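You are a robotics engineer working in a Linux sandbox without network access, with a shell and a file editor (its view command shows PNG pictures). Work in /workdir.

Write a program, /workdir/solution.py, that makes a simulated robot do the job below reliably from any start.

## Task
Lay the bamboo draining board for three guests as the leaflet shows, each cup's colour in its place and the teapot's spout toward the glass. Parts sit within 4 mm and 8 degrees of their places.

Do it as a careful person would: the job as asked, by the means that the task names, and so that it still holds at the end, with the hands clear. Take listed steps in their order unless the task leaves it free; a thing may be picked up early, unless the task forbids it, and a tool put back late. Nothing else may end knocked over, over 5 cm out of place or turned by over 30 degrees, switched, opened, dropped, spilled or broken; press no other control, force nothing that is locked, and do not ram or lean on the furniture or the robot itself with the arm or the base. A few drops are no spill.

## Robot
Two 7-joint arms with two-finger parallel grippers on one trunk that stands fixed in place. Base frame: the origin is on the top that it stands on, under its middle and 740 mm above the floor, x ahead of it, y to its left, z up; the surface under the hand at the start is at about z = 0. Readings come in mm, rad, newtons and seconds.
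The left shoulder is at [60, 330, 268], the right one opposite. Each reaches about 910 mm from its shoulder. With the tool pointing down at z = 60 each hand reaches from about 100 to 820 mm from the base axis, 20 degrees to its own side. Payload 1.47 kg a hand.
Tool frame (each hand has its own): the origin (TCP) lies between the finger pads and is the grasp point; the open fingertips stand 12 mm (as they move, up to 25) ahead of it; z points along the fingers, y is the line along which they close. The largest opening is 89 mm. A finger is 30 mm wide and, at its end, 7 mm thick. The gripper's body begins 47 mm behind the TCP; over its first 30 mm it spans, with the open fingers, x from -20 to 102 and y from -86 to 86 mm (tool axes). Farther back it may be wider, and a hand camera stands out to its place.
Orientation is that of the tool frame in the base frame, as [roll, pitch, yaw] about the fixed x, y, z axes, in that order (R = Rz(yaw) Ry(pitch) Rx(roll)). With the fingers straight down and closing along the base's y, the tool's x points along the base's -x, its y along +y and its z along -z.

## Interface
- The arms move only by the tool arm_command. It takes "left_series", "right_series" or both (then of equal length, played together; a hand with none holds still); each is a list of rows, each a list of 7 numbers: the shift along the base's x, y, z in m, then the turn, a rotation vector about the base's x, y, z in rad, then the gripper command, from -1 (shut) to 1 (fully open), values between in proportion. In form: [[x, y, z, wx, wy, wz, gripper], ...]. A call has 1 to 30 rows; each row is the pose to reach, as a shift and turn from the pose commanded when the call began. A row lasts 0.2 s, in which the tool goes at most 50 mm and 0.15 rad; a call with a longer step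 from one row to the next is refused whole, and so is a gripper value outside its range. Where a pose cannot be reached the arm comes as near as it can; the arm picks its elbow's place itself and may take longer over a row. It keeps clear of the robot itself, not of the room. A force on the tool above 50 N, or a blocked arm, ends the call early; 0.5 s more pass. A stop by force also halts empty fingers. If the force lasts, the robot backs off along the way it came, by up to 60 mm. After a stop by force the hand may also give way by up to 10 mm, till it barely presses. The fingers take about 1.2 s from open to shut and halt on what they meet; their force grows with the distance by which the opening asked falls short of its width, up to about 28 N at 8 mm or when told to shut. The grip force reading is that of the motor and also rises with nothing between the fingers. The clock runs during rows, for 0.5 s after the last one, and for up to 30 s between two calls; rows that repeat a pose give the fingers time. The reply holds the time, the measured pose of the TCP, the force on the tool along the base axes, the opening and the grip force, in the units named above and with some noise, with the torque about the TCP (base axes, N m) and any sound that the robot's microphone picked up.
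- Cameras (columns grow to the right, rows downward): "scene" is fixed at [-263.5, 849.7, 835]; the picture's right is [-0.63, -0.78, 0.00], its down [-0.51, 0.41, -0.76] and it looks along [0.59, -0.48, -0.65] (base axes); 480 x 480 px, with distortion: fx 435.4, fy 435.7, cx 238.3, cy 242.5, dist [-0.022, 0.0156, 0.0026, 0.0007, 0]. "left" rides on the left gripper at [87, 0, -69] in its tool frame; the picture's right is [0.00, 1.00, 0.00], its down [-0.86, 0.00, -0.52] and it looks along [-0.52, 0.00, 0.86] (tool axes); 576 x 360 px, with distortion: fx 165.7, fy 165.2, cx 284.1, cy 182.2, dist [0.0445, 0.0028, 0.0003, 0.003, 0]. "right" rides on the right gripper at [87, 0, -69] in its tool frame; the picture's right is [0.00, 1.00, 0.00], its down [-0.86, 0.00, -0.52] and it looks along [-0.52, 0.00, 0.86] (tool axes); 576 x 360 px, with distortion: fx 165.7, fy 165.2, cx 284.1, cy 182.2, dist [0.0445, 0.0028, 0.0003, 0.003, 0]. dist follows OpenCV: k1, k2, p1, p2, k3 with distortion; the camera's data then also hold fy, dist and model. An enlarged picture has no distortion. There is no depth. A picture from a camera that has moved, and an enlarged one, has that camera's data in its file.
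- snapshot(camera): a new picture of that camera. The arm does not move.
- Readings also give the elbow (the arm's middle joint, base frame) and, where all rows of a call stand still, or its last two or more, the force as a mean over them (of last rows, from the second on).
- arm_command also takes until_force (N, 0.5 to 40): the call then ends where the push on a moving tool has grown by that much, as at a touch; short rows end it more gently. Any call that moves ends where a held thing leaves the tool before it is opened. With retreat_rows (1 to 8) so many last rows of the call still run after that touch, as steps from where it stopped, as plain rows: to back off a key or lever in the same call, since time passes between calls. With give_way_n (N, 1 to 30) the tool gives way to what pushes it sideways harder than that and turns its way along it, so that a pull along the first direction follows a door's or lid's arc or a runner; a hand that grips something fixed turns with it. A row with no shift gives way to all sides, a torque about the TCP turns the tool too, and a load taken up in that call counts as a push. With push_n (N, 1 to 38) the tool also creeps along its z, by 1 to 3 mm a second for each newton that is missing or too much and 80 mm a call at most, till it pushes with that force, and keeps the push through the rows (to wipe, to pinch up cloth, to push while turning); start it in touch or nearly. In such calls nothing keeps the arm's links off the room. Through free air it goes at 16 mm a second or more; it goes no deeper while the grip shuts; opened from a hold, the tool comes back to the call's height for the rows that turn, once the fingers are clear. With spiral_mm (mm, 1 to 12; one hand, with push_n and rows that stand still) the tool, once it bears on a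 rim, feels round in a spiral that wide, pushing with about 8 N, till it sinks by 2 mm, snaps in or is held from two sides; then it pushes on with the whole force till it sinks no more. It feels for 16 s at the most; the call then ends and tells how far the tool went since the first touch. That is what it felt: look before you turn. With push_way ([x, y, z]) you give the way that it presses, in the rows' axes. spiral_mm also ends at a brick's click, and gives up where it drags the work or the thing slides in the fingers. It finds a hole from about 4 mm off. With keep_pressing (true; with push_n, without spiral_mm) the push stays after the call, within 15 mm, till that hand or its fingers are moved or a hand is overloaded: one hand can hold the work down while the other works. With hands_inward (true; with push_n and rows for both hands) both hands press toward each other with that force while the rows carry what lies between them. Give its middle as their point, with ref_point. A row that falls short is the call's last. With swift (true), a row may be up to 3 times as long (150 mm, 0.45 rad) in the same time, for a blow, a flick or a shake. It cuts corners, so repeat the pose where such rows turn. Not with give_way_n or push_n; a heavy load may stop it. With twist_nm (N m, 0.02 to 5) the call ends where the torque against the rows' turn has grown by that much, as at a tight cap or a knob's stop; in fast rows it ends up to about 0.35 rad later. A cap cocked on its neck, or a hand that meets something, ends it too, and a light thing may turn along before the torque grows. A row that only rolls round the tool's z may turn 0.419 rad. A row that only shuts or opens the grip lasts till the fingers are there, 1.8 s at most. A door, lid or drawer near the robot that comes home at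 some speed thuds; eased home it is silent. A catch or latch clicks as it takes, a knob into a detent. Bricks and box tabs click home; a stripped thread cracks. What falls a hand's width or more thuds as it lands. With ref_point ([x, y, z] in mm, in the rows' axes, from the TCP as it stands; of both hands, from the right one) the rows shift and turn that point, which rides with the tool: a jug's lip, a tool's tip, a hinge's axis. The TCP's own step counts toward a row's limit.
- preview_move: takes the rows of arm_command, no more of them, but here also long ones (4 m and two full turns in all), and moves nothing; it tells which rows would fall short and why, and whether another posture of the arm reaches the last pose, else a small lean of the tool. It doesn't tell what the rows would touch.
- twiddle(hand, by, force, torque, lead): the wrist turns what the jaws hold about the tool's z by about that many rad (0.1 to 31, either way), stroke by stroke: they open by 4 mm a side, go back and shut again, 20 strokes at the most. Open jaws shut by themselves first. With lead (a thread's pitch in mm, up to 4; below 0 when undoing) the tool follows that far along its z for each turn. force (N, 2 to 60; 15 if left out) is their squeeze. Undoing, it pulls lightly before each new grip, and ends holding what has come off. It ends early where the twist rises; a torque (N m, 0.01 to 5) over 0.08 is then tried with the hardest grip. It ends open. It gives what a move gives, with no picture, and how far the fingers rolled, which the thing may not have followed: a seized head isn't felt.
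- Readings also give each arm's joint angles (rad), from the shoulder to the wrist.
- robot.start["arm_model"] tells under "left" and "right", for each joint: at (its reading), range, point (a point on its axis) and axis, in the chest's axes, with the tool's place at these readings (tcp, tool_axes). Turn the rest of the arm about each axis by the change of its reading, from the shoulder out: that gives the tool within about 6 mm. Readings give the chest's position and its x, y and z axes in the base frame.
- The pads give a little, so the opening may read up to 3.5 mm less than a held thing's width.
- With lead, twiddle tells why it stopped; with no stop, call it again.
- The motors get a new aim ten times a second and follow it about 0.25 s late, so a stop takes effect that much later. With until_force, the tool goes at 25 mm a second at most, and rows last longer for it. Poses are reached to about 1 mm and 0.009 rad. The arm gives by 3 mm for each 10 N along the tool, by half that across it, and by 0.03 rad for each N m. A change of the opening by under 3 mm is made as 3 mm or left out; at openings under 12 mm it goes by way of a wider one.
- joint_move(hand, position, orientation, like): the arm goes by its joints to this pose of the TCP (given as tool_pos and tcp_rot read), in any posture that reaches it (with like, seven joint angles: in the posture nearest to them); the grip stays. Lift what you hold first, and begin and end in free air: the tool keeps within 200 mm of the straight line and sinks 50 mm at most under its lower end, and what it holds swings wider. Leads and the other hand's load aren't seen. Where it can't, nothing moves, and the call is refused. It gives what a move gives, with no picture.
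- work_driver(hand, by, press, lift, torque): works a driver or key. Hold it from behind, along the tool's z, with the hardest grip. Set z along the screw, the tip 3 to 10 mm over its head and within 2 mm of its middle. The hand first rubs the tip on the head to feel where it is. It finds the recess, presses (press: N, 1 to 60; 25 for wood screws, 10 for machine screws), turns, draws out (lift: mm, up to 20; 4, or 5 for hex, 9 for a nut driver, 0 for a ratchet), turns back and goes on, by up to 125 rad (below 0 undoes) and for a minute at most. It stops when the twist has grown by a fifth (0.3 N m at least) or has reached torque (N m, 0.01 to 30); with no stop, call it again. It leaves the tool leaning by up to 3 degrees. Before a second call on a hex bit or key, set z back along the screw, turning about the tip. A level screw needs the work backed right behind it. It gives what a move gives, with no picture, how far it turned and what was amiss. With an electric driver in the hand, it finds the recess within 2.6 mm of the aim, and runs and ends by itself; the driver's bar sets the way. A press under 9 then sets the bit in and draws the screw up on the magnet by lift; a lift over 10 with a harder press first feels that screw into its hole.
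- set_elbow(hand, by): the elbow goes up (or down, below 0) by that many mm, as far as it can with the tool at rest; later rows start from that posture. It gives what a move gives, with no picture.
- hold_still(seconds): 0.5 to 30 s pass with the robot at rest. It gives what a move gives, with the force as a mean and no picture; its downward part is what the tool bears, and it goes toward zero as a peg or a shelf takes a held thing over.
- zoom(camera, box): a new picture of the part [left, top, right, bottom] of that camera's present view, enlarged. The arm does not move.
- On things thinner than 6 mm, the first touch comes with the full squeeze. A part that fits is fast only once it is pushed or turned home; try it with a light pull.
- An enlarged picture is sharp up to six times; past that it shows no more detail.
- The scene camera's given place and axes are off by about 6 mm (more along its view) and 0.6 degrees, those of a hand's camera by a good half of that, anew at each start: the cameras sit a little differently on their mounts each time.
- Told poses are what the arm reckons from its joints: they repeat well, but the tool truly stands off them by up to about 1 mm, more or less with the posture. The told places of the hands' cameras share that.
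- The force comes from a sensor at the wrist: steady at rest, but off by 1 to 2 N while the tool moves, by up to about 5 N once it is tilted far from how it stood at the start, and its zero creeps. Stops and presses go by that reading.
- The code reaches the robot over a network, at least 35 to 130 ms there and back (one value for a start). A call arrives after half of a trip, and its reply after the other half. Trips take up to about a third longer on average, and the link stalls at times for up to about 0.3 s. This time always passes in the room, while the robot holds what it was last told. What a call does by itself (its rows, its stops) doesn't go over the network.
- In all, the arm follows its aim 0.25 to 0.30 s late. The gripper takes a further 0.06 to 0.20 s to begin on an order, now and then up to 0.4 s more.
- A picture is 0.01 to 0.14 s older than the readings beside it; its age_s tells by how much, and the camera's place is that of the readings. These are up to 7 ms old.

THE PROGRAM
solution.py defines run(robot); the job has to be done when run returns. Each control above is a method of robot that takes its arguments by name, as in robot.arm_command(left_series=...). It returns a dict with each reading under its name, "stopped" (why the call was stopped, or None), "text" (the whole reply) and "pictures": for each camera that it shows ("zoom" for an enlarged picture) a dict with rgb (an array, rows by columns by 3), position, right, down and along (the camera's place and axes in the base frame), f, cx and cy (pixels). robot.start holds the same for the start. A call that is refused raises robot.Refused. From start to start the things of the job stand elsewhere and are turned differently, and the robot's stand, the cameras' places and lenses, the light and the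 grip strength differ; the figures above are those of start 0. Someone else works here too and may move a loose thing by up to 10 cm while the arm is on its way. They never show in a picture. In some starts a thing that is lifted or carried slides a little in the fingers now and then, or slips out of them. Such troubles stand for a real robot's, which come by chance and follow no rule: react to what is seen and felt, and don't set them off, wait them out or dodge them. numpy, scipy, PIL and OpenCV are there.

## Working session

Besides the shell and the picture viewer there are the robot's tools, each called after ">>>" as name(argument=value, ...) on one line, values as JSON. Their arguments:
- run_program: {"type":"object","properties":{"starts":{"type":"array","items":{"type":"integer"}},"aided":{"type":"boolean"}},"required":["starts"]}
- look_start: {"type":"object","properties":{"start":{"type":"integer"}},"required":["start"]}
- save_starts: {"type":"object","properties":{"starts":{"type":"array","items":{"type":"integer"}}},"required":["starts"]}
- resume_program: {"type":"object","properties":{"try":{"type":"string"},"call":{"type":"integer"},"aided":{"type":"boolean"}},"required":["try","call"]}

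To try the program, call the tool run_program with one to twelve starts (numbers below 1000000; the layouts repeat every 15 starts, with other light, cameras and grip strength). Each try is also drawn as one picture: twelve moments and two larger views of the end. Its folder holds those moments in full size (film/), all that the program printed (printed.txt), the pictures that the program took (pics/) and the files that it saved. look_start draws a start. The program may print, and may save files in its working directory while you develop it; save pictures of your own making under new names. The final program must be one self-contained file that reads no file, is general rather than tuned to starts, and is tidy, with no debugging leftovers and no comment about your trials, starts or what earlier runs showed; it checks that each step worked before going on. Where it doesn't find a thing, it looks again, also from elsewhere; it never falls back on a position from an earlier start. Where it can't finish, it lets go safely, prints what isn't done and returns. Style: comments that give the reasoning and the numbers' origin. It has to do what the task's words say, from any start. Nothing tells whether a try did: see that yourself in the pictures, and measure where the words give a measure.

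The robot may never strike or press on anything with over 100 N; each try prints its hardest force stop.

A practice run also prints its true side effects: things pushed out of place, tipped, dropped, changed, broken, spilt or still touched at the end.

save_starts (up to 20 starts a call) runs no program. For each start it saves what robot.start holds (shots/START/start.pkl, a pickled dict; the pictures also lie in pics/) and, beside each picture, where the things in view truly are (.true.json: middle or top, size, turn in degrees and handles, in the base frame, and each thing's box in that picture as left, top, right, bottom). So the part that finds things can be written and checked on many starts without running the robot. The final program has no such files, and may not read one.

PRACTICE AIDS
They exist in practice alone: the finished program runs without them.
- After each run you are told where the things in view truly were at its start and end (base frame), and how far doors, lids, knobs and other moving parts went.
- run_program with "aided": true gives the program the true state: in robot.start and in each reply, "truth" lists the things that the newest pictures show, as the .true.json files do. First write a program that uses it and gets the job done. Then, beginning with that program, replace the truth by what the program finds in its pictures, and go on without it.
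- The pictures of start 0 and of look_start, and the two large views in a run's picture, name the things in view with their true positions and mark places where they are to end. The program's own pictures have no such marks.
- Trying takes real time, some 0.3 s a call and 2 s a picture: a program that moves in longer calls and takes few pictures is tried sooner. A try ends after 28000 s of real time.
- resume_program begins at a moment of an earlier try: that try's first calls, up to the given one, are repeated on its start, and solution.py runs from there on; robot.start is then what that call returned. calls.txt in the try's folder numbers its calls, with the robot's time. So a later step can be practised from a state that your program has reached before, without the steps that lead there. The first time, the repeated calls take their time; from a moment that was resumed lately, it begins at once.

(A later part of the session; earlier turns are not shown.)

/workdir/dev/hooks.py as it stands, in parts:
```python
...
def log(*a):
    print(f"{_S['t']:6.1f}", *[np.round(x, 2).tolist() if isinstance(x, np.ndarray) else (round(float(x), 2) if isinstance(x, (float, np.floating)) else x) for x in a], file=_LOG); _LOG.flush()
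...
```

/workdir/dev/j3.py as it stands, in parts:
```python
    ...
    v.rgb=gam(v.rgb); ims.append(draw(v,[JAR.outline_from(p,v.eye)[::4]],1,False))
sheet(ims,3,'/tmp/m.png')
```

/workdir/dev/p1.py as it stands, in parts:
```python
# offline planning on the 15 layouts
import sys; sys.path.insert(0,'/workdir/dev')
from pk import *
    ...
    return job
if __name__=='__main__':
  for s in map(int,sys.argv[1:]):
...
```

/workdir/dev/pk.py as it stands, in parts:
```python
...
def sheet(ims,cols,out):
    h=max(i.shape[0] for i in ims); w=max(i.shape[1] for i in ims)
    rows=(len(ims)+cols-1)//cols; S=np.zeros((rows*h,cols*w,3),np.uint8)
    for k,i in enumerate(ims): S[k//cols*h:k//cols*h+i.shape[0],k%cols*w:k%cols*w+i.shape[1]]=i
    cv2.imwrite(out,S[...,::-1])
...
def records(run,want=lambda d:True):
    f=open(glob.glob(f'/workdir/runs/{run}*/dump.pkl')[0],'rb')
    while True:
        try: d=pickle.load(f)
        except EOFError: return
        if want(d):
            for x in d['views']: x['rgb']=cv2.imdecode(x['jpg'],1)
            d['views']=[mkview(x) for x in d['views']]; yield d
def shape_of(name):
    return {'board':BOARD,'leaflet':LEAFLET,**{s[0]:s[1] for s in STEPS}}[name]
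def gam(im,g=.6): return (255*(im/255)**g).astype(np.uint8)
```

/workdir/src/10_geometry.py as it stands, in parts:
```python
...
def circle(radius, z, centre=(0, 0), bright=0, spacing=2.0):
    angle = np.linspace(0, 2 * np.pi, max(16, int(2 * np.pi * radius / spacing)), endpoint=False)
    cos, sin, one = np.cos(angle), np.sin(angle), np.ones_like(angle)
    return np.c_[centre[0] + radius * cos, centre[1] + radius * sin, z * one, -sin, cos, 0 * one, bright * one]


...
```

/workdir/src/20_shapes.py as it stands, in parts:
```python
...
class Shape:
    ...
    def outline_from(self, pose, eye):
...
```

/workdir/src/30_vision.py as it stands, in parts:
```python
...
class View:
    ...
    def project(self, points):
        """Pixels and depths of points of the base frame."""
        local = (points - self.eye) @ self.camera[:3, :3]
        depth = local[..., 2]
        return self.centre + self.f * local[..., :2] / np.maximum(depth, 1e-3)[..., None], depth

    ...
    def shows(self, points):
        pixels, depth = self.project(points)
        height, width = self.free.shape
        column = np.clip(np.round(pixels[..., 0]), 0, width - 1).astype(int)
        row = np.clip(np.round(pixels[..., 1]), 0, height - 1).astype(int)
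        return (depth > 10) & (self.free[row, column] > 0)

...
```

>>> run_program(starts=[16,33,40,58], aided=true)

```text
start 16: the program ran to its end; ended at 458 s after 511 calls; force stops 0; side effects: none; picture: runs/013_start16/film.png
truly, at the start (base frame, mm): bamboo draining board middle [320.0, 60.0, 18.0], turned -90.0 degrees; green aroma cup middle [471.0, -262.0, 25.0], turned 25.0 degrees; green tasting cup middle [466.0, -190.0, 16.0], turned 1.0 degrees; oblong coaster middle [460.0, 295.0, 9.0], turned -174.0 degrees; white tasting cup middle [359.0, -417.0, 16.0], turned -54.0 degrees; oblong coaster middle [153.0, 167.0, 9.0], turned -94.0 degrees; blue aroma cup middle [535.0, -233.0, 25.0], turned -10.0 degrees; blue tasting cup middle [382.0, -257.0, 16.0], turned 94.0 degrees; stone pot rest middle [629.0, 405.0, 9.0], turned -143.0 degrees; small clay teapot middle [480.0, 579.0, 25.0], turned 22.0 degrees; small clay lid middle [519.0, 403.0, 15.0], turned -159.0 degrees; glass sharing cup middle [253.0, -264.0, 33.0], turned -45.0 degrees; steel leaf sieve middle [555.0, -331.0, 13.0], turned -170.0 degrees; black leaf jar middle [480.0, -100.0, 37.0], turned 171.0 degrees; leaflet middle [636.0, 112.0, 133.0], turned -92.0 degrees
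truly, at the end (base frame, mm): bamboo draining board middle [320.0, 60.0, 18.0], turned -90.0 degrees; oblong coaster middle [117.0, 9.0, 9.0], turned 73.0 degrees; green aroma cup middle [471.0, -262.0, 25.0], turned 25.0 degrees; green tasting cup middle [466.0, -190.0, 16.0], turned 1.0 degrees; oblong coaster middle [460.0, 295.0, 9.0], turned -174.0 degrees; white aroma cup middle [112.0, -123.0, 25.0], turned 53.0 degrees; white tasting cup middle [359.0, -417.0, 16.0], turned -54.0 degrees; oblong coaster middle [153.0, 167.0, 9.0], turned -94.0 degrees; blue aroma cup middle [535.0, -233.0, 25.0], turned -10.0 degrees; blue tasting cup middle [382.0, -257.0, 16.0], turned 94.0 degrees; stone pot rest middle [369.0, 60.0, 38.0], turned 127.0 degrees; small clay teapot middle [480.0, 579.0, 25.0], turned 22.0 degrees; small clay lid middle [519.0, 403.0, 15.0], turned -159.0 degrees; glass sharing cup middle [240.0, -195.0, 30.0], turned -1.0 degrees; steel leaf sieve middle [555.0, -331.0, 13.0], turned -170.0 degrees; black leaf jar middle [367.0, 179.0, 66.0], turned 172.0 degrees
the glass has slipped
the glass is not where it was
the glass is not where it was
giving up on the glass
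Not done: glass, teapot, sieve, lid, green cups' coaster, white cups' coaster, blue cups' coaster, green aroma cup, white aroma cup, blue aroma cup, green tasting cup, white tasting cup, blue tasting cup

start 33: the program ran to its end; ended at 650 s after 702 calls; force stops 0; side effects: none; picture: runs/013_start33/film.png
truly, at the start (base frame, mm): bamboo draining board middle [318.0, 170.0, 18.0], turned -92.0 degrees; oblong coaster middle [498.0, 347.0, 9.0], turned 83.0 degrees; green aroma cup middle [496.0, 63.0, 25.0], turned -171.0 degrees; green tasting cup middle [439.0, -182.0, 16.0], turned -72.0 degrees; oblong coaster middle [289.0, 463.0, 9.0], turned -79.0 degrees; white aroma cup middle [469.0, 183.0, 25.0], turned -16.0 degrees; white tasting cup middle [485.0, -322.0, 16.0], turned 175.0 degrees; oblong coaster middle [394.0, 432.0, 9.0], turned -98.0 degrees; blue aroma cup middle [133.0, 88.0, 25.0], turned -32.0 degrees; blue tasting cup middle [357.0, -192.0, 16.0], turned -30.0 degrees; stone pot rest middle [115.0, 443.0, 9.0], turned -53.0 degrees; small clay teapot middle [301.0, 606.0, 25.0], turned 127.0 degrees; small clay lid middle [442.0, 567.0, 15.0], turned -145.0 degrees; glass sharing cup middle [99.0, -21.0, 33.0], turned -99.0 degrees; steel leaf sieve middle [555.0, -173.0, 13.0], turned -114.0 degrees; black leaf jar middle [382.0, -84.0, 37.0], turned -77.0 degrees
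truly, at the end (base frame, mm): bamboo draining board middle [318.0, 170.0, 18.0], turned -92.0 degrees; oblong coaster middle [250.0, 59.0, 38.0], turned 88.0 degrees; green aroma cup middle [256.0, 311.0, 66.0], turned 127.0 degrees; green tasting cup middle [255.0, 258.0, 57.0], turned 16.0 degrees; oblong coaster middle [253.0, 171.0, 38.0], turned 88.0 degrees; white aroma cup middle [255.0, 197.0, 66.0], turned -48.0 degrees; white tasting cup middle [253.0, 145.0, 57.0], turned -111.0 degrees; oblong coaster middle [257.0, 284.0, 38.0], turned 88.0 degrees; blue aroma cup middle [251.0, 84.0, 66.0], turned -4.0 degrees; blue tasting cup middle [249.0, 32.0, 57.0], turned 13.0 degrees; stone pot rest middle [367.0, 170.0, 38.0], turned -145.0 degrees; small clay teapot middle [367.0, 171.0, 67.0], turned -91.0 degrees; small clay lid middle [366.0, 171.0, 100.0], turned 154.0 degrees; glass sharing cup middle [363.0, 51.0, 62.0], turned -41.0 degrees; steel leaf sieve middle [364.0, 51.0, 92.0], turned -71.0 degrees; black leaf jar middle [370.0, 287.0, 66.0], turned -34.0 degrees
The board is laid.

start 40: the program ran to its end; ended at 562 s after 514 calls; force stops 0; side effects: none; picture: runs/013_start40/film.png
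truly, at the start (base frame, mm): bamboo draining board middle [320.0, 10.0, 18.0], turned -90.0 degrees; green tasting cup middle [168.0, -247.0, 16.0], turned -80.0 degrees; oblong coaster middle [345.0, 250.0, 9.0], turned 178.0 degrees; white aroma cup middle [377.0, -230.0, 25.0], turned 111.0 degrees; white tasting cup middle [434.0, -298.0, 16.0], turned -171.0 degrees; oblong coaster middle [500.0, 299.0, 9.0], turned 31.0 degrees; blue aroma cup middle [486.0, -217.0, 25.0], turned 154.0 degrees; blue tasting cup middle [251.0, -306.0, 16.0], turned -128.0 degrees; stone pot rest middle [339.0, 334.0, 9.0], turned -92.0 degrees; small clay teapot middle [519.0, 430.0, 25.0], turned -78.0 degrees; small clay lid middle [355.0, 445.0, 15.0], turned 59.0 degrees; glass sharing cup middle [224.0, -397.0, 33.0], turned -18.0 degrees; steel leaf sieve middle [373.0, -453.0, 13.0], turned 8.0 degrees; black leaf jar middle [355.0, -347.0, 37.0], turned 72.0 degrees; leaflet middle [646.0, 19.0, 133.0], turned -90.0 degrees
truly, at the end (base frame, mm): bamboo draining board middle [320.0, 10.0, 18.0], turned -90.0 degrees; green aroma cup middle [105.0, -80.0, 25.0], turned -114.0 degrees; green tasting cup middle [168.0, -247.0, 16.0], turned -80.0 degrees; oblong coaster middle [255.0, 9.0, 38.0], turned 90.0 degrees; white aroma cup middle [377.0, -230.0, 25.0], turned 111.0 degrees; white tasting cup middle [434.0, -298.0, 16.0], turned -171.0 degrees; oblong coaster middle [255.0, 122.0, 38.0], turned -90.0 degrees; blue aroma cup middle [486.0, -217.0, 25.0], turned 154.0 degrees; blue tasting cup middle [251.0, -306.0, 16.0], turned -128.0 degrees; stone pot rest middle [368.0, 11.0, 38.0], turned 178.0 degrees; small clay teapot middle [367.0, 12.0, 67.0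], turned -90.0 degrees; small clay lid middle [367.0, 11.0, 100.0], turned 1.0 degrees; glass sharing cup middle [368.0, -108.0, 62.0], turned 20.0 degrees; steel leaf sieve middle [368.0, -108.0, 92.0], turned 54.0 degrees; black leaf jar middle [368.0, 128.0, 66.0], turned 131.0 degrees
the sieve has slipped
the left hand does not reach down there
the right arm finds no way
the right arm finds no way
the right arm finds no way
the right arm finds no way
no hand has room to move the blue cups' coaster
no hand has room to move the blue cups' coaster
no hand has room to move the blue cups' coaster
no hand has room to move the blue cups' coaster
no hand has room to move the blue cups' coaster
no hand has room to move the blue cups' coaster
no hand has room to move the blue cups' coaster
giving up on the blue cups' coaster
Not done: blue cups' coaster, green aroma cup, white aroma cup, blue aroma cup, green tasting cup, white tasting cup, blue tasting cup

start 58: the program ran to its end; ended at 919 s after 986 calls; force stops 0; side effects: none; picture: runs/013_start58/film.png
truly, at the start (base frame, mm): bamboo draining board middle [294.0, 96.0, 18.0], turned -83.0 degrees; oblong coaster middle [186.0, 392.0, 9.0], turned -41.0 degrees; green aroma cup middle [495.0, -50.0, 25.0], turned 140.0 degrees; green tasting cup middle [300.0, -470.0, 16.0], turned 31.0 degrees; oblong coaster middle [483.0, 161.0, 9.0], turned -97.0 degrees; white aroma cup middle [318.0, -258.0, 25.0], turned 8.0 degrees; white tasting cup middle [443.0, -168.0, 16.0], turned -112.0 degrees; oblong coaster middle [522.0, 343.0, 9.0], turned 108.0 degrees; blue aroma cup middle [236.0, -200.0, 25.0], turned -38.0 degrees; blue tasting cup middle [603.0, -211.0, 16.0],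 turned 51.0 degrees; stone pot rest middle [333.0, 399.0, 9.0], turned -165.0 degrees; small clay teapot middle [364.0, 515.0, 25.0], turned -112.0 degrees; small clay lid middle [480.0, 522.0, 15.0], turned 19.0 degrees; glass sharing cup middle [275.0, -367.0, 33.0], turned -139.0 degrees; steel leaf sieve middle [512.0, -342.0, 13.0], turned 142.0 degrees; black leaf jar middle [51.0, -92.0, 37.0], turned 152.0 degrees
truly, at the end (base frame, mm): bamboo draining board middle [294.0, 96.0, 18.0], turned -83.0 degrees; oblong coaster middle [241.0, -24.0, 38.0], turned 97.0 degrees; green aroma cup middle [211.0, 227.0, 66.0], turned 129.0 degrees; green tasting cup middle [217.0, 176.0, 57.0], turned 143.0 degrees; oblong coaster middle [214.0, 201.0, 38.0], turned -83.0 degrees; white aroma cup middle [225.0, 113.0, 66.0], turned 60.0 degrees; white tasting cup middle [231.0, 61.0, 57.0], turned -135.0 degrees; oblong coaster middle [228.0, 88.0, 38.0], turned -83.0 degrees; blue aroma cup middle [238.0, 2.0, 66.0], turned -19.0 degrees; blue tasting cup middle [80.0, -135.0, 16.0], turned -124.0 degrees; stone pot rest middle [342.0, 102.0, 38.0], turned 127.0 degrees; small clay teapot middle [341.0, 103.0, 67.0], turned -83.0 degrees; small clay lid middle [341.0, 103.0, 100.0], turned -49.0 degrees; glass sharing cup middle [355.0, -16.0, 62.0], turned -77.0 degrees; steel leaf sieve middle [355.0, -16.0, 92.0], turned -166.0 degrees; black leaf jar middle [326.0, 219.0, 66.0], turned -171.0 degrees
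the right hand has no room to set the green aroma cup down
the lid is not where it was
the lid is not where it was
giving up on the lid
Not done: lid, blue tasting cup
```

```bash
cd /workdir; cat > lg.sh <<'E'
#!/bin/sh
# lg.sh run from to
awk -v a=${2:-0} -v b=${3:-99999} '$1>=a && $1<=b' runs/$1*/log.txt | sed 's/measure //; s/, / /g; s/   */ /g' | cut -c1-${W:-200}
E
chmod +x lg.sh; for r in 013_start16 013_start33 013_start40 013_start58; do echo == $r; grep -E "TROUBLE|REFUSED|STOPPED|SOUND|PREVIEW|real|spiral" runs/$r/log.txt | cut -c1-330; done
```

```text
== 013_start16
 234.1 STOPPED arm_command stopped in row 2 (left hand): the held thing left the tool; the commanded pose is now the measured one
 234.1 TROUBLE (move) the glass has slipped
 279.1 TROUBLE the glass has slipped
 371.1 TROUBLE (move) the glass is not where it was
 371.1 TROUBLE the glass is not where it was
 451.3 TROUBLE (move) the glass is not where it was
 451.3 TROUBLE the glass is not where it was
 458.2 real 512.72 cpu 84.36
== 013_start33
 649.5 real 698.46 cpu 98.18
== 013_start40
 250.5   spiral [-5.09, 5.39, 2.69] time_s: 250.5
 328.4 STOPPED joint_move stopped (right hand): the held thing left the tool; the commanded pose is now the measured one
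 328.4 TROUBLE (move) the sieve has slipped
 362.9 TROUBLE the sieve has slipped
 526.5 PREVIEW left hand would fall short: row 1, 2 (row 1: the arm would meet the robot's body; short by 30.0 mm and 0.0 rad; another posture of the arm reaches the last pose)
 526.5 TROUBLE (move) the left hand does not reach down there
 526.5 TROUBLE the left hand does not reach down there
 541.8 REFUSED joint_move it found no way there; nothing moved {'position': [172.24, 279.22, 371.75], 'orientation': [3.14, -0.17, 1.82]}
 541.8 TROUBLE (move) the right arm finds no way
 541.8 TROUBLE the right arm finds no way
 546.4 REFUSED joint_move it found no way there; nothing moved {'position': [176.4, 262.74, 101.75], 'orientation': [3.14, 0.17, -1.32]}
 546.4 TROUBLE (move) the right arm finds no way
 546.4 TROUBLE the right arm finds no way
 551.7 REFUSED joint_move it found no way there; nothing moved {'position': [172.76, 277.19, 374.02], 'orientation': [3.14, -0.52, 1.82]}
 551.7 TROUBLE (move) the right arm finds no way
 551.7 TROUBLE the right arm finds no way
 551.7 REFUSED joint_move it found no way there; nothing moved {'position': [168.28, 294.92, 373.32], 'orientation': [3.14, 0.35, -1.32]}
 551.7 TROUBLE (move) the right arm finds no way
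 551.7 TROUBLE the right arm finds no way
 551.7 TROUBLE no hand has room to move the blue cups' coaster
 551.7 TROUBLE no hand has room to move the blue cups' coaster
 551.7 TROUBLE no hand has room to move the blue cups' coaster
 551.7 TROUBLE no hand has room to move the blue cups' coaster
 551.7 TROUBLE no hand has room to move the blue cups' coaster
 551.7 TROUBLE no hand has room to move the blue cups' coaster
 551.7 TROUBLE no hand has room to move the blue cups' coaster
 561.5 real 634.25 cpu 133.66
== 013_start58
 235.3 STOPPED arm_command stopped in row 1 (right hand): it sank and bears again, or is held from two sides; the commanded pose is now the measured one
 235.3   spiral [-0.98, -0.62, 2.97] time_s: 235.3
 492.5 REFUSED joint_move it found no way there; nothing moved {'position': [212.82, 226.84, 191.16], 'orientation': [3.14, 0.0, -0.66]}
 492.5 REFUSED joint_move it found no way there; nothing moved {'position': [212.22, 227.86, 186.92], 'orientation': [3.14, 0.0, -0.14]}
 492.5 REFUSED joint_move it found no way there; nothing moved {'position': [210.82, 226.97, 186.95], 'orientation': [3.14, -0.0, 1.43]}
 492.5 REFUSED joint_move it found no way there; nothing moved {'position': [211.5, 227.73, 187.08], 'orientation': [3.14, 0.0, 0.39]}
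 492.5 TROUBLE (move) the right hand has no room to set the green aroma cup down
 506.7 TROUBLE the right hand has no room to set the green aroma cup down
 851.3 TROUBLE (move) the lid is not where it was
 851.3 TROUBLE the lid is not where it was
 913.6 TROUBLE (move) the lid is not where it was
 913.6 TROUBLE the lid is not where it was
 919.4 real 933.5 cpu 123.47
```

View /workdir/runs/013_start33/film.png

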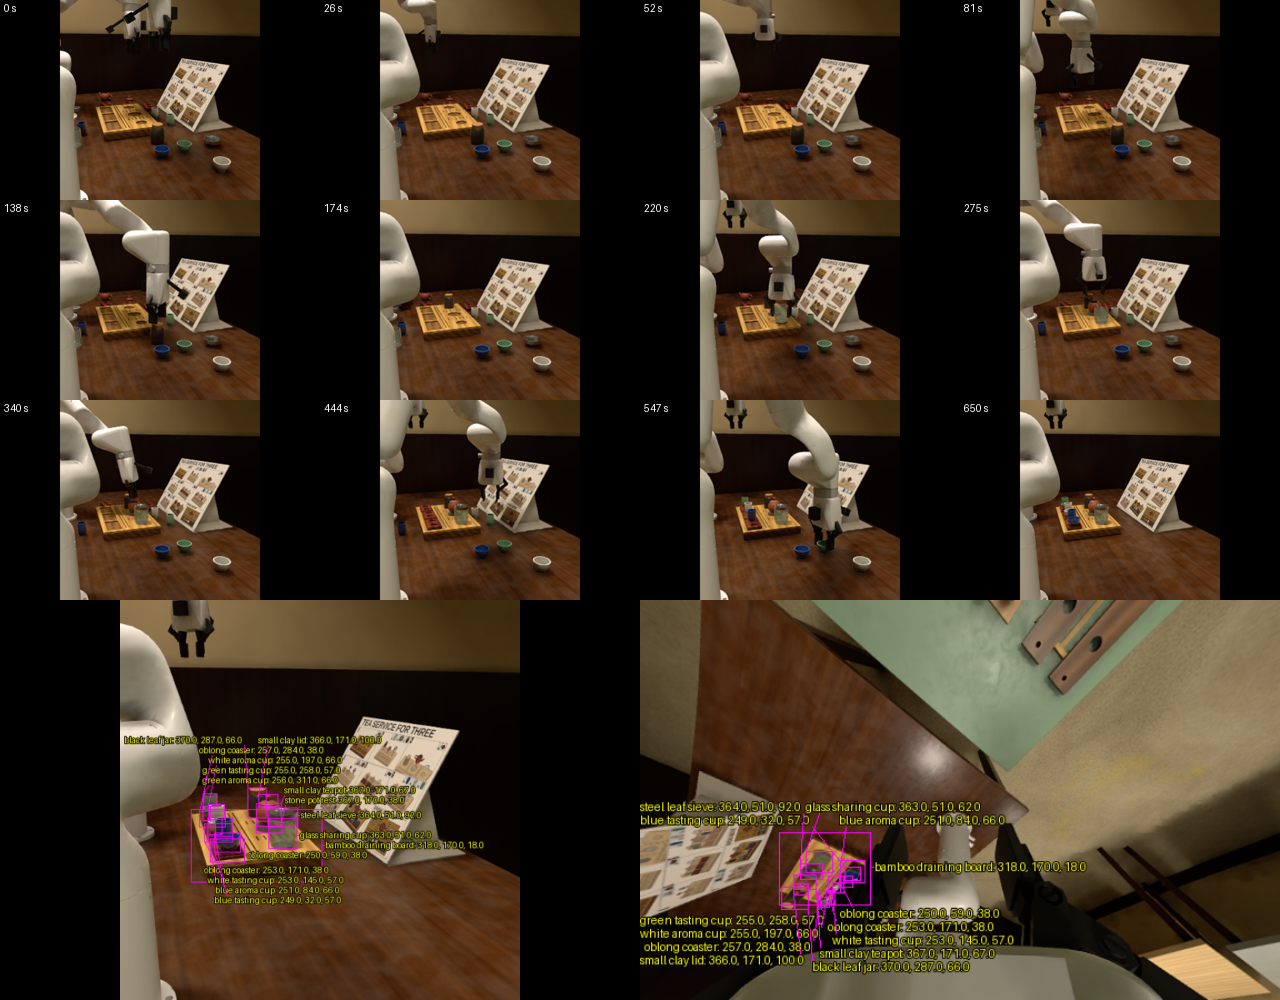

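```bash
cd /workdir && ./lg.sh 013_start16 205 285 | grep -v " board moved"; echo; ./lg.sh 013_start40 225 262| grep -v " board moved"; echo; ./lg.sh 013_start40 308 380| grep -v " board moved"
```

```text
 209.1 28 pot rest moved [0.49 0.72 -0.76] tilt 0.36 yaw -0.0 sup 0.63 seen 0.82 err [-1.1 0.5 1.0] ttilt 1
 209.1 hold 57.1 [-0.46 0.51 29.85]
 210.6 over [0.25 0.39 8.73] tool err [0.35 -0.32 0.73]
 212.5 down [0.65 0.19 0.53] True
 214.8 31 pot rest moved [-0.0 0.48 -0.03] tilt 0.3 yaw 0.0 sup 0.72 seen 1.0 err [-1.3 0.4 0.1] ttilt 0
 214.8 left [0.18 0.19 0.51] home True
 214.8 glass plan 0.42 left [624.68 -1.26 39.44 1.52 0.0] None
 214.8 travel left [[410.01 -0.72 99.1 -0.07 0.0] [624.68 -1.26 147.44 1.52 0.0]]
 222.2 32 glass moved [-0.95 0.45 0.0] tilt 0.0 yaw 0.0 sup 0.95 seen 1.0 err [-0.2 0.7 0.0] ttilt 0
 225.4 33 glass moved [0.01 0.05 0.12] tilt 0.0 yaw 0.0 sup 0.95 seen 1.0 err [-0.2 0.8 0.1] ttilt 0
 228.7 34 glass moved [0.03 -0.15 0.02] tilt 0.0 yaw 0.0 sup 0.96 seen 0.46 err [-0.2 0.6 0.1] ttilt 0
 230.9 gripped 58.0 offset [0.03 -0.03 39.86]
 230.9 35 glass moved [0.03 0.64 -0.27] tilt 0.24 yaw -0.0 sup 0.94 seen 0.31 err [-0.3 1.2 -0.1] ttilt 0
 230.9 hold 58.0 [0.23 -0.63 40.13]
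 232.3 36 glass moved [-0.16 0.52 -0.69] tilt 0.91 yaw -0.0 sup 0.94 seen 0.32 err [-0.5 0.9 -0.8] ttilt 0
 232.3 hold 58.0 [0.2 -1.18 40.82]
 232.3 travel left [[623.91 -1.26 104.56 1.52 0.0] [495.17 -0.9 135.44 0.11 0.02]]
 234.1 STOPPED arm_command stopped in row 2 (left hand): the held thing left the tool; the commanded pose is now the measured one
 234.1 37 glass moved [4.22 1.24 -10.89] tilt 12.11 yaw -1.19 sup 0.15 seen 0.19 err [11.7 -70.4 55.2] ttilt 82
 234.1 hold 22.7 [4.65 -1.31 51.7]
 234.1 TROUBLE (move) the glass has slipped
 235.4 travel left [[623.97 -1.26 149.7 1.52 0.0] [330.0 0.9 450.0 0.0 0.0]]
 244.3 travel right [[330.0 -0.9 450.0 0.0 0.0] [330.0 0.34 300.0 -2.1 0.0]]
 249.2 travel right [[330.0 0.34 300.0 -2.1 0.0] [330.0 0.34 300.0 0.0 0.0]]
 254.1 travel right [[330.0 0.34 300.0 0.0 0.0] [330.0 0.34 300.0 2.1 0.0]]
 259.1 find 38 [('glass' None)]
 259.1 travel right [[330.0 0.34 300.0 2.1 0.0] [330.0 -0.9 450.0 0.0 0.0]]
 265.1 travel left [[330.0 0.9 450.0 0.0 0.0] [374.08 -0.8 220.0 -2.1 0.0]]
 270.1 travel left [[374.08 -0.8 220.0 -2.1 0.0] [374.08 -0.8 220.0 0.0 0.0]]
 274.6 travel left [[374.08 -0.8 220.0 0.0 0.0] [374.08 -0.8 220.0 2.1 0.0]]
 279.1 40 leaf jar moved [-0.09 2.16 -0.89] tilt 1.61 yaw 0.0 sup 0.63 seen 5.19 err [-0.8 1.4 -0.7] ttilt 0
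 279.1 inspect leaf jar [-2.38 -1.06 -0.34] True
 279.1 41 pot rest moved [0.57 -0.19 -0.82] tilt 0.79 yaw -0.0 sup 0.82 seen 7.7 err [-1.0 0.7 -0.2] ttilt 0
 279.1 inspect pot rest [0.36 0.75 -0.32] True
 279.1 TROUBLE the glass has slipped
 279.1 travel left [[374.08 -0.8 220.0 2.1 0.0] [330.0 0.9 450.0 0.0 0.0]]

 227.7 41 glass moved [0.03 -0.15 0.29] tilt 0.16 yaw 0.0 sup 0.81 seen 0.79 err [3.4 3.2 0.5] ttilt 1
 227.7 hold 57.2 [17.46 -0.71 40.07]
 228.7 over [-0.03 0.4 8.27] tool err [0.27 -0.16 0.25]
 230.0 down [0.07 0.0 6.67] True
 230.8 43 glass moved [-1.0 -0.17 -0.02] tilt 3.15 yaw 0.07 sup 0.73 seen 0.77 err [3.3 3.5 0.4] ttilt 3
 230.8 hold 57.2 [16.57 -1.06 40.42]
 231.9 over [-0.7 0.25 8.67] tool err [0.29 0.89 0.68]
 233.2 down [-0.6 1.05 6.67] True
 250.5 spiral [-5.09 5.39 2.69] time_s: 250.5
 253.7 46 glass moved [-4.5 -4.83 -1.98] tilt 0.45 yaw -0.06 sup 0.73 seen 1.0 err [1.1 0.4 0.4] ttilt 0
 253.7 left [-0.26 0.89 0.72] home True
 253.7 teapot plan 0.15 left [470.81 0.21 36.44 -1.57 0.0] None
 253.7 travel right [[383.08 0.63 137.7 -0.08 0.29] [330.0 -0.9 450.0 0.0 0.0]]
 260.2 travel left [[330.0 0.72 450.0 0.0 0.0] [470.81 0.21 131.44 -1.57 0.0]]

 313.5 travel right [[330.0 -0.9 450.0 0.0 0.0] [336.49 -0.37 107.23 0.11 0.0]]
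 319.2 62 sieve moved [-0.62 -0.54 0.0] tilt 0.0 yaw 0.0 sup 0.89 seen 1.0 err [-0.5 -0.6 0.0] ttilt 0
 322.1 63 sieve moved [0.46 -0.3 0.2] tilt 0.0 yaw 0.0 sup 0.92 seen 1.0 err [-0.0 -0.9 0.2] ttilt 0
 323.7 64 sieve moved [0.12 0.07 -0.24] tilt 0.0 yaw 0.0 sup 0.92 seen 1.0 err [0.1 -0.9 -0.0] ttilt 0
 325.5 gripped 58.3 offset [0.45 0.26 40.53]
 325.5 65 sieve moved [0.04 0.31 0.14] tilt 0.3 yaw -0.0 sup 0.89 seen 0.82 err [0.1 -0.6 0.1] ttilt 0
 325.5 hold 58.3 [0.41 -0.05 40.39]
 326.9 66 sieve moved [-0.46 -0.23 -0.12] tilt 0.33 yaw 0.0 sup 0.84 seen 0.84 err [0.3 -0.9 -0.1] ttilt 0
 326.9 hold 58.3 [0.02 0.29 40.51]
 326.9 travel right [[336.65 -0.38 89.94 0.12 0.0] [379.66 0.62 196.25 -0.1 -0.0]]
 328.4 STOPPED joint_move stopped (right hand): the held thing left the tool; the commanded pose is now the measured one
 328.4 67 sieve moved [-1.02 2.2 -0.65] tilt 1.0 yaw 0.01 sup -0.05 seen 0.38 err [6.0 11.3 47.4] ttilt 3
 328.4 hold 28.4 [-1.53 -1.58 41.17]
 328.4 TROUBLE (move) the sieve has slipped
 329.6 travel right [[336.65 -0.38 120.6 0.12 0.0] [336.63 -0.38 300.0 2.1 0.0]]
 335.1 travel right [[336.63 -0.38 300.0 2.1 0.0] [336.63 -0.38 300.0 0.0 0.0]]
 339.6 travel right [[336.63 -0.38 300.0 0.0 0.0] [336.63 -0.38 300.0 -2.1 0.0]]
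 344.0 find 68 [('sieve' [366.0 -461.0 0.0])]
 344.0 travel right [[336.63 -0.38 300.0 -2.1 0.0] [330.0 -0.9 450.0 0.0 0.0]]
 349.5 travel left [[330.0 0.72 450.0 0.0 0.0] [413.37 -0.89 220.0 -2.1 0.0]]
 354.5 travel left [[413.37 -0.89 220.0 -2.1 0.0] [413.37 -0.89 220.0 0.0 0.0]]
 358.7 travel left [[413.37 -0.89 220.0 0.0 0.0] [413.37 -0.89 220.0 2.1 0.0]]
 362.9 70 leaf jar moved [-0.65 1.02 -0.32] tilt 1.25 yaw -0.01 sup 0.63 seen 4.42 err [0.1 -1.0 -0.3] ttilt 0
 362.9 inspect leaf jar [-0.43 -0.77 -0.08] True
 362.9 71 pot rest moved [0.0 0.0 0.0] tilt 0.17 yaw 0.0 sup 0.0 seen 0.0 err [-0.0 -0.9 0.7] ttilt 0
 362.9 inspect pot rest [-0.75 -0.47 0.42] True
 362.9 72 glass moved [-1.28 0.08 -0.25] tilt 0.1 yaw 0.0 sup 0.61 seen 4.18 err [-0.1 -0.4 0.8] ttilt 0
 362.9 inspect glass [-0.34 -0.39 0.47] True
 362.9 73 teapot moved [-0.01 -0.43 0.11] tilt 0.52 yaw 0.42 sup 0.64 seen 7.95 err [0.5 -2.1 0.7] ttilt 0
 362.9 inspect teapot [0.42 -0.49 0.53] True
 362.9 TROUBLE the sieve has slipped
 362.9 sieve plan 0.0 right [332.68 -0.41 39.73 -0.12 0.0] None
 362.9 travel left [[413.37 -0.89 220.0 2.1 0.0] [330.0 0.72 450.0 0.0 0.0]]
```

```bash
cd /workdir && ./lg.sh 013_start40 205 226 | grep -v " board moved"; echo; ./lg.sh 013_start40 515 552 | grep -E "plan|travel"; echo;  ./lg.sh 013_start58 212 240 | grep -v " board moved"; echo; ./lg.sh 013_start58 700 860| grep -v " board moved" | grep -v "travel\|hold"| cut -c1-140
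```

```text
 208.2 32 blue tasting cup moved [0.32 -1.32 -0.0] tilt 0.0 yaw 0.0 sup 0.91 seen 1.0 err [1.3 -0.5 -0.5] ttilt 0
 208.2 33 glass moved [-0.3 -0.4 0.0] tilt 0.0 yaw 0.0 sup 0.93 seen 1.0 err [0.7 0.2 -0.0] ttilt 0
 211.3 34 glass moved [0.14 0.04 -0.04] tilt 0.0 yaw 0.0 sup 0.84 seen 1.0 err [0.8 0.2 -0.0] ttilt 0
 214.4 35 glass moved [0.01 -0.44 -0.12] tilt 0.0 yaw 0.0 sup 0.86 seen 1.0 err [0.9 -0.2 -0.2] ttilt 0
 216.3 gripped 57.5 offset [14.24 0.23 40.64]
 216.3 36 glass moved [-0.14 -0.4 0.21] tilt 0.34 yaw -0.0 sup 0.86 seen 0.85 err [0.7 -0.4 0.0] ttilt 0
 216.3 hold 57.5 [14.13 0.66 40.46]
 217.6 37 glass moved [-0.29 0.24 -0.47] tilt 0.35 yaw -0.0 sup 0.86 seen 0.86 err [-0.3 -0.0 0.1] ttilt 0
 217.6 hold 57.5 [13.97 0.5 41.02]
 217.6 travel right [[178.79 -0.38 108.24 0.12 0.35] [380.47 0.62 138.11 -0.1 0.35]]
 224.2 38 glass moved [2.47 3.0 -0.59] tilt 0.25 yaw -0.0 sup 0.76 seen 0.8 err [3.5 2.5 -0.1] ttilt 1
 224.2 hold 57.2 [17.6 -0.86 40.33]

 526.5 blue cups' coaster plan 5.82 right [619.38 1.39 32.75 0.43 -0.17] None
 526.5 travel left [[124.55 -0.44 359.02 2.26 -0.52] [330.0 0.72 450.0 0.0 0.0]]
 535.5 travel right [[330.0 -0.9 450.0 0.0 0.0] [619.38 1.39 371.75 0.43 -0.17]]
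 541.8 blue cups' coaster plan 5.84 right [603.96 1.38 32.75 -2.7 0.17] None
 541.8 travel right [[474.69 0.24 410.88 0.21 -0.08] [603.96 1.38 101.75 -2.7 0.17]]
 546.4 blue cups' coaster plan 6.94 right [617.47 1.39 35.02 0.43 -0.52] None
 546.4 travel right [[560.87 1.0 374.02 -1.73 0.09] [617.47 1.39 374.02 0.43 -0.52]]
 551.7 blue cups' coaster plan 7.86 right [634.13 1.4 34.32 -2.72 0.35] None
 551.7 travel right [[560.87 1.0 374.02 -1.73 0.09] [634.13 1.4 373.32 -2.72 0.35]]
 551.7 travel right [[560.87 1.0 374.02 -1.73 0.09] [330.0 -0.9 450.0 0.0 0.0]]

 217.2 34 glass moved [-1.13 1.83 -0.17] tilt 0.92 yaw 0.2 sup 0.87 seen 0.39 err [0.1 2.1 1.4] ttilt 0
 217.2 hold 57.3 [8.19 -1.43 41.69]
 220.5 37 glass moved [0.85 0.32 0.06] tilt 0.05 yaw -0.0 sup 0.91 seen 0.37 err [1.0 1.9 1.5] ttilt 1
 220.5 hold 57.3 [8.95 -0.96 41.51]
 221.4 over [0.51 -0.45 7.72] tool err [-0.35 -0.58 -0.28]
 222.7 down [-0.32 0.15 6.62] True
 223.5 39 glass moved [-1.31 -0.84 0.12] tilt 2.78 yaw 0.06 sup 0.93 seen 0.34 err [1.1 2.3 1.7] ttilt 2
 223.5 hold 57.3 [7.48 -1.46 41.63]
 224.4 over [0.23 -0.74 8.71] tool err [-0.71 -0.4 0.71]
 225.7 down [-0.28 0.03 7.01] True
 235.3 STOPPED arm_command stopped in row 1 (right hand): it sank and bears again or is held from two sides; the commanded pose is now the measured one
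 235.3 spiral [-0.98 -0.62 2.97] time_s: 235.3
 238.1 42 glass moved [1.44 -2.28 -1.92] tilt 1.34 yaw 0.14 sup 0.8 seen 1.0 err [0.3 -0.5 0.8] ttilt 1
 238.1 left [1.45 0.54 1.05] home True
 238.1 teapot plan 0.3 left [355.0 0.54 36.44 0.64 0.0] None
 238.1 travel right [[428.61 0.81 137.1 0.1 0.1] [330.0 -0.9 450.0 0.0 0.0]]

 707.8 210 blue tasting cup moved [-1.2 0.56 0.0] tilt 0.0 yaw 0.0 sup 0.95 seen 1.0 err [-0.0 0.3 -0.5] ttilt 0
 710.8 211 blue tasting cup moved [-0.3 -0.25 0.32] tilt 0.0 yaw 0.0 sup 0.95 seen 1.0 err [-0.3 0.1 -0.2] ttilt 0
 712.4 212 blue tasting cup moved [0.13 0.12 -0.24] tilt 0.0 yaw 0.0 sup 0.94 seen 1.0 err [-0.2 0.2 -0.4] ttilt 0
 714.5 gripped 48.3 offset [-0.28 0.39 41.52]
 714.5 213 blue tasting cup moved [-0.12 -0.05 0.01] tilt 0.3 yaw -0.0 sup 0.9 seen 0.74 err [-0.4 0.1 -0.4] ttilt 0
 715.8 214 blue tasting cup moved [0.29 0.01 -0.13] tilt 0.25 yaw 0.0 sup 0.91 seen 0.73 err [-0.0 0.2 -0.4] ttilt 0
 721.9 215 blue tasting cup moved [0.08 -0.23 -0.2] tilt 1.13 yaw -0.0 sup 0.91 seen 0.73 err [0.5 -0.5 0.3] ttilt 1
 721.9 217 blue cups' coaster moved [0.42 -1.34 0.0] tilt 1.29 yaw 0.09 sup 0.93 seen 0.55 err [0.7 -0.9 -2.3] ttilt 0
 725.0 219 blue tasting cup moved [0.17 0.22 0.52] tilt 1.39 yaw 0.0 sup 0.92 seen 0.72 err [0.2 -0.1 0.2] ttilt 2
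 725.0 221 blue cups' coaster moved [1.47 0.2 0.0] tilt 1.29 yaw 0.29 sup 0.89 seen 0.32 err [2.2 -0.7 -2.3] ttilt 0
 726.1 over [-0.23 0.42 7.52] tool err [0.32 0.04 0.53]
 727.7 down [-0.51 0.43 2.42] True
 730.2 223 blue tasting cup moved [0.01 -0.88 -0.09] tilt 0.2 yaw -0.0 sup 0.96 seen 1.0 err [1.1 -0.1 -0.5] ttilt 0
 730.2 left [0.36 0.34 2.35] home True
 751.2 225 leaf jar moved [-0.7 0.23 -0.81] tilt 0.34 yaw 0.0 sup 0.59 seen 4.88 err [0.8 -0.8 -0.8] ttilt 0
 751.2 inspect leaf jar [-0.79 -1.0 -0.14] True
 751.2 226 pot rest moved [0.0 0.0 0.0] tilt 0.27 yaw 0.0 sup 0.0 seen 0.0 err [-0.3 -1.1 0.3] ttilt 0
 751.2 inspect pot rest [-0.41 -0.03 0.49] True
 751.2 227 glass moved [0.0 0.0 0.0] tilt 1.34 yaw 0.0 sup 0.0 seen 0.0 err [0.9 -1.6 0.8] ttilt 1
 751.2 inspect glass [1.65 0.25 1.05] True
 751.2 228 teapot moved [-0.04 1.17 -0.0] tilt 0.38 yaw -0.2 sup 0.51 seen 3.03 err [0.5 -1.0 0.4] ttilt 0
 751.2 inspect teapot [-1.15 -0.21 0.57] True
 751.2 229 sieve moved [-0.48 0.77 0.44] tilt 1.02 yaw 0.0 sup 0.92 seen 3.78 err [0.1 -0.4 1.0] ttilt 1
 751.2 inspect sieve [-0.67 -0.47 0.17] True
 751.2 230 lid moved [0.4 -2.31 1.22] tilt 1.17 yaw 0.01 sup 0.4 seen 8.33 err [-0.1 -1.4 0.2] ttilt 0
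 751.2 inspect lid None False
 751.2 231 green cups' coaster moved [-0.43 1.2 -0.0] tilt 0.08 yaw -0.62 sup 0.8 seen 1.69 err [0.4 -0.5 -1.5] ttilt 0
 751.2 inspect green cups' coaster [-1.37 -0.73 -0.84] True
 751.2 232 white cups' coaster moved [-0.52 0.65 -0.0] tilt 0.46 yaw -0.02 sup 0.8 seen 2.39 err [-0.0 -2.2 -2.2] ttilt 0
 751.2 inspect white cups' coaster [1.23 -0.79 -1.52] True
 751.2 233 blue cups' coaster moved [-0.75 0.41 -0.0] tilt 1.29 yaw -0.17 sup 0.85 seen 2.01 err [-0.1 -1.8 -3.0] ttilt 0
 751.2 inspect blue cups' coaster [0.32 -1.1 -2.34] True
 751.2 234 green aroma cup moved [0.16 -0.65 1.15] tilt 0.25 yaw -0.0 sup 0.98 seen 4.53 err [1.0 -1.5 0.4] ttilt 0
 751.2 inspect green aroma cup [0.98 0.35 1.41] True
 751.2 235 white aroma cup moved [0.79 -0.15 0.74] tilt 0.38 yaw -0.0 sup 0.98 seen 8.0 err [1.0 -1.1 0.4] ttilt 0
 751.2 inspect white aroma cup [-0.11 1.28 2.21] True
 751.2 236 blue aroma cup moved [1.03 1.95 1.6] tilt 0.42 yaw 0.0 sup 0.95 seen 5.58 err [0.5 -0.3 0.5] ttilt 0
 751.2 inspect blue aroma cup [-1.79 0.9 2.41] True
 751.2 237 green tasting cup moved [0.68 -0.51 0.91] tilt 0.09 yaw 0.0 sup 0.93 seen 6.5 err [1.0 -1.2 -0.4] ttilt 0
 751.2 inspect green tasting cup [0.01 0.74 1.2] True
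 751.2 238 white tasting cup moved [1.25 0.23 1.27] tilt 0.33 yaw 0.0 sup 0.96 seen 8.81 err [0.9 -1.0 -0.2] ttilt 0
 751.2 inspect white tasting cup [0.09 1.05 1.9] True
 751.2 239 blue tasting cup moved [0.68 0.96 1.27] tilt 0.22 yaw 0.0 sup 0.94 seen 4.84 err [0.9 -0.1 0.0] ttilt 0
 751.2 inspect blue tasting cup [-0.54 1.13 3.6] False
 775.1 find 240 [('lid' None)]
 796.4 find 241 [('lid' [166.0 9.0 0.0])]
 796.4 blue tasting cup plan 0.74 left [423.68 -1.12 82.52 -0.08 0.0] [80.0 -134.25]
 804.2 243 lid moved [0.49 -0.78 -0.0] tilt 0.0 yaw 0.0 sup -0.03 seen 0.59 err [-174.3 -94.5 -85.5] ttilt 0
 804.2 find 244 [('lid' None)]
 804.2 245 blue tasting cup moved [-0.39 0.11 -0.56] tilt 0.15 yaw -0.0 sup 0.9 seen 1.0 err [0.5 0.0 -0.6] ttilt 0
 807.3 246 blue tasting cup moved [0.15 0.23 -0.21] tilt 0.1 yaw 0.0 sup 0.82 seen 1.0 err [0.7 0.3 -0.8] ttilt 0
 809.0 247 blue tasting cup moved [-0.26 0.15 0.09] tilt 0.14 yaw -0.0 sup 0.75 seen 1.0 err [0.4 0.4 -0.7] ttilt 0
 811.1 gripped 47.7 offset [0.01 -0.15 40.88]
 811.1 248 blue tasting cup moved [0.38 -0.03 0.19] tilt 0.32 yaw 0.0 sup 0.64 seen 0.71 err [-0.3 0.4 -0.5] ttilt 0
 812.7 249 blue tasting cup moved [-0.22 0.01 -0.47] tilt 0.34 yaw -0.0 sup 0.81 seen 0.72 err [0.2 -0.1 -0.6] ttilt 0
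 817.4 250 blue tasting cup moved [-0.08 -0.64 -0.23] tilt 0.07 yaw -0.0 sup 0.69 seen 0.71 err [0.8 -0.3 -0.6] ttilt 0
 821.8 251 blue tasting cup moved [-0.26 0.51 0.1] tilt 0.14 yaw 0.0 sup 0.72 seen 0.72 err [-0.4 0.4 -0.9] ttilt 0
 822.9 over [0.36 0.12 2.21] tool err [0.33 -0.03 0.21]
 824.2 down [0.56 -0.18 -0.29] True
 826.6 252 blue tasting cup moved [0.12 -0.22 -0.19] tilt 0.17 yaw 0.0 sup 0.82 seen 1.0 err [0.6 0.4 -1.0] ttilt 0
 826.6 left [0.68 -0.39 -0.48] home False
 826.6 lid plan 1.78 left [337.65 -1.25 45.56 1.25 -0.17] None
 831.8 254 lid moved [1.35 0.08 -0.0] tilt 0.0 yaw 0.0 sup 0.01 seen 0.85 err [-173.4 -93.6 -85.5] ttilt 0
 831.8 find 255 [('lid' None)]
 851.3 find 256 [('lid' None)]
 851.3 TROUBLE (move) the lid is not where it was
 851.3 TROUBLE the lid is not where it was
```

```bash
cd /workdir && cat > dev/v1.py <<'E'
# v1.py run n,n,.. [cols] : draw dumped measures (red: guess, green: result)
import sys; sys.path.insert(0,'/workdir/dev')
from pk import *
def show(d,v,poses,scale=1):
    im=cv2.resize(gam(v.rgb,.7),None,fx=scale,fy=scale,interpolation=cv2.INTER_CUBIC)
    m=cv2.resize(v.free,None,fx=scale,fy=scale,interpolation=cv2.INTER_NEAREST)
    im[cv2.morphologyEx(m,cv2.MORPH_GRADIENT,np.ones((2,2),np.uint8))>0]=(255,0,255)
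    for p,c in poses:
        px,z=v.project(shape_of(d['name']).outline_from(p,v.eye)[::2,:3])
        for q in px[z>5]: cv2.circle(im,tuple(np.round(((q+.5)*scale-.5)*16).astype(int)),14,c,-1,cv2.LINE_AA,4)
    cv2.putText(im,f"{d['n']}",(5,18),0,.6,(255,255,0),1)
    return im
if __name__=='__main__':
    ims=[]
    for a in sys.argv[1:]:
        run,ns=a.split(':'); ns=[int(n) for n in ns.split(',')]
        for d in records(run,lambda d:d['n'] in ns):
            for v in d['views'][:9]:
                if v.shows(shape_of(d['name']).outline_from(d['result'][0],v.eye)[:,:3]).any() or len(d['views'])==1:
                    ims.append(show(d,v,[(d['guess'],(255,0,0)),(d['result'][0],(0,255,0))]))
    sheet(ims[:9],3,'/tmp/m.png')
E
python3 dev/v1.py 013_start40:35,37,38 013_start58:31,34,37 013_start16:34,35,36
```

```text
(no output)
```

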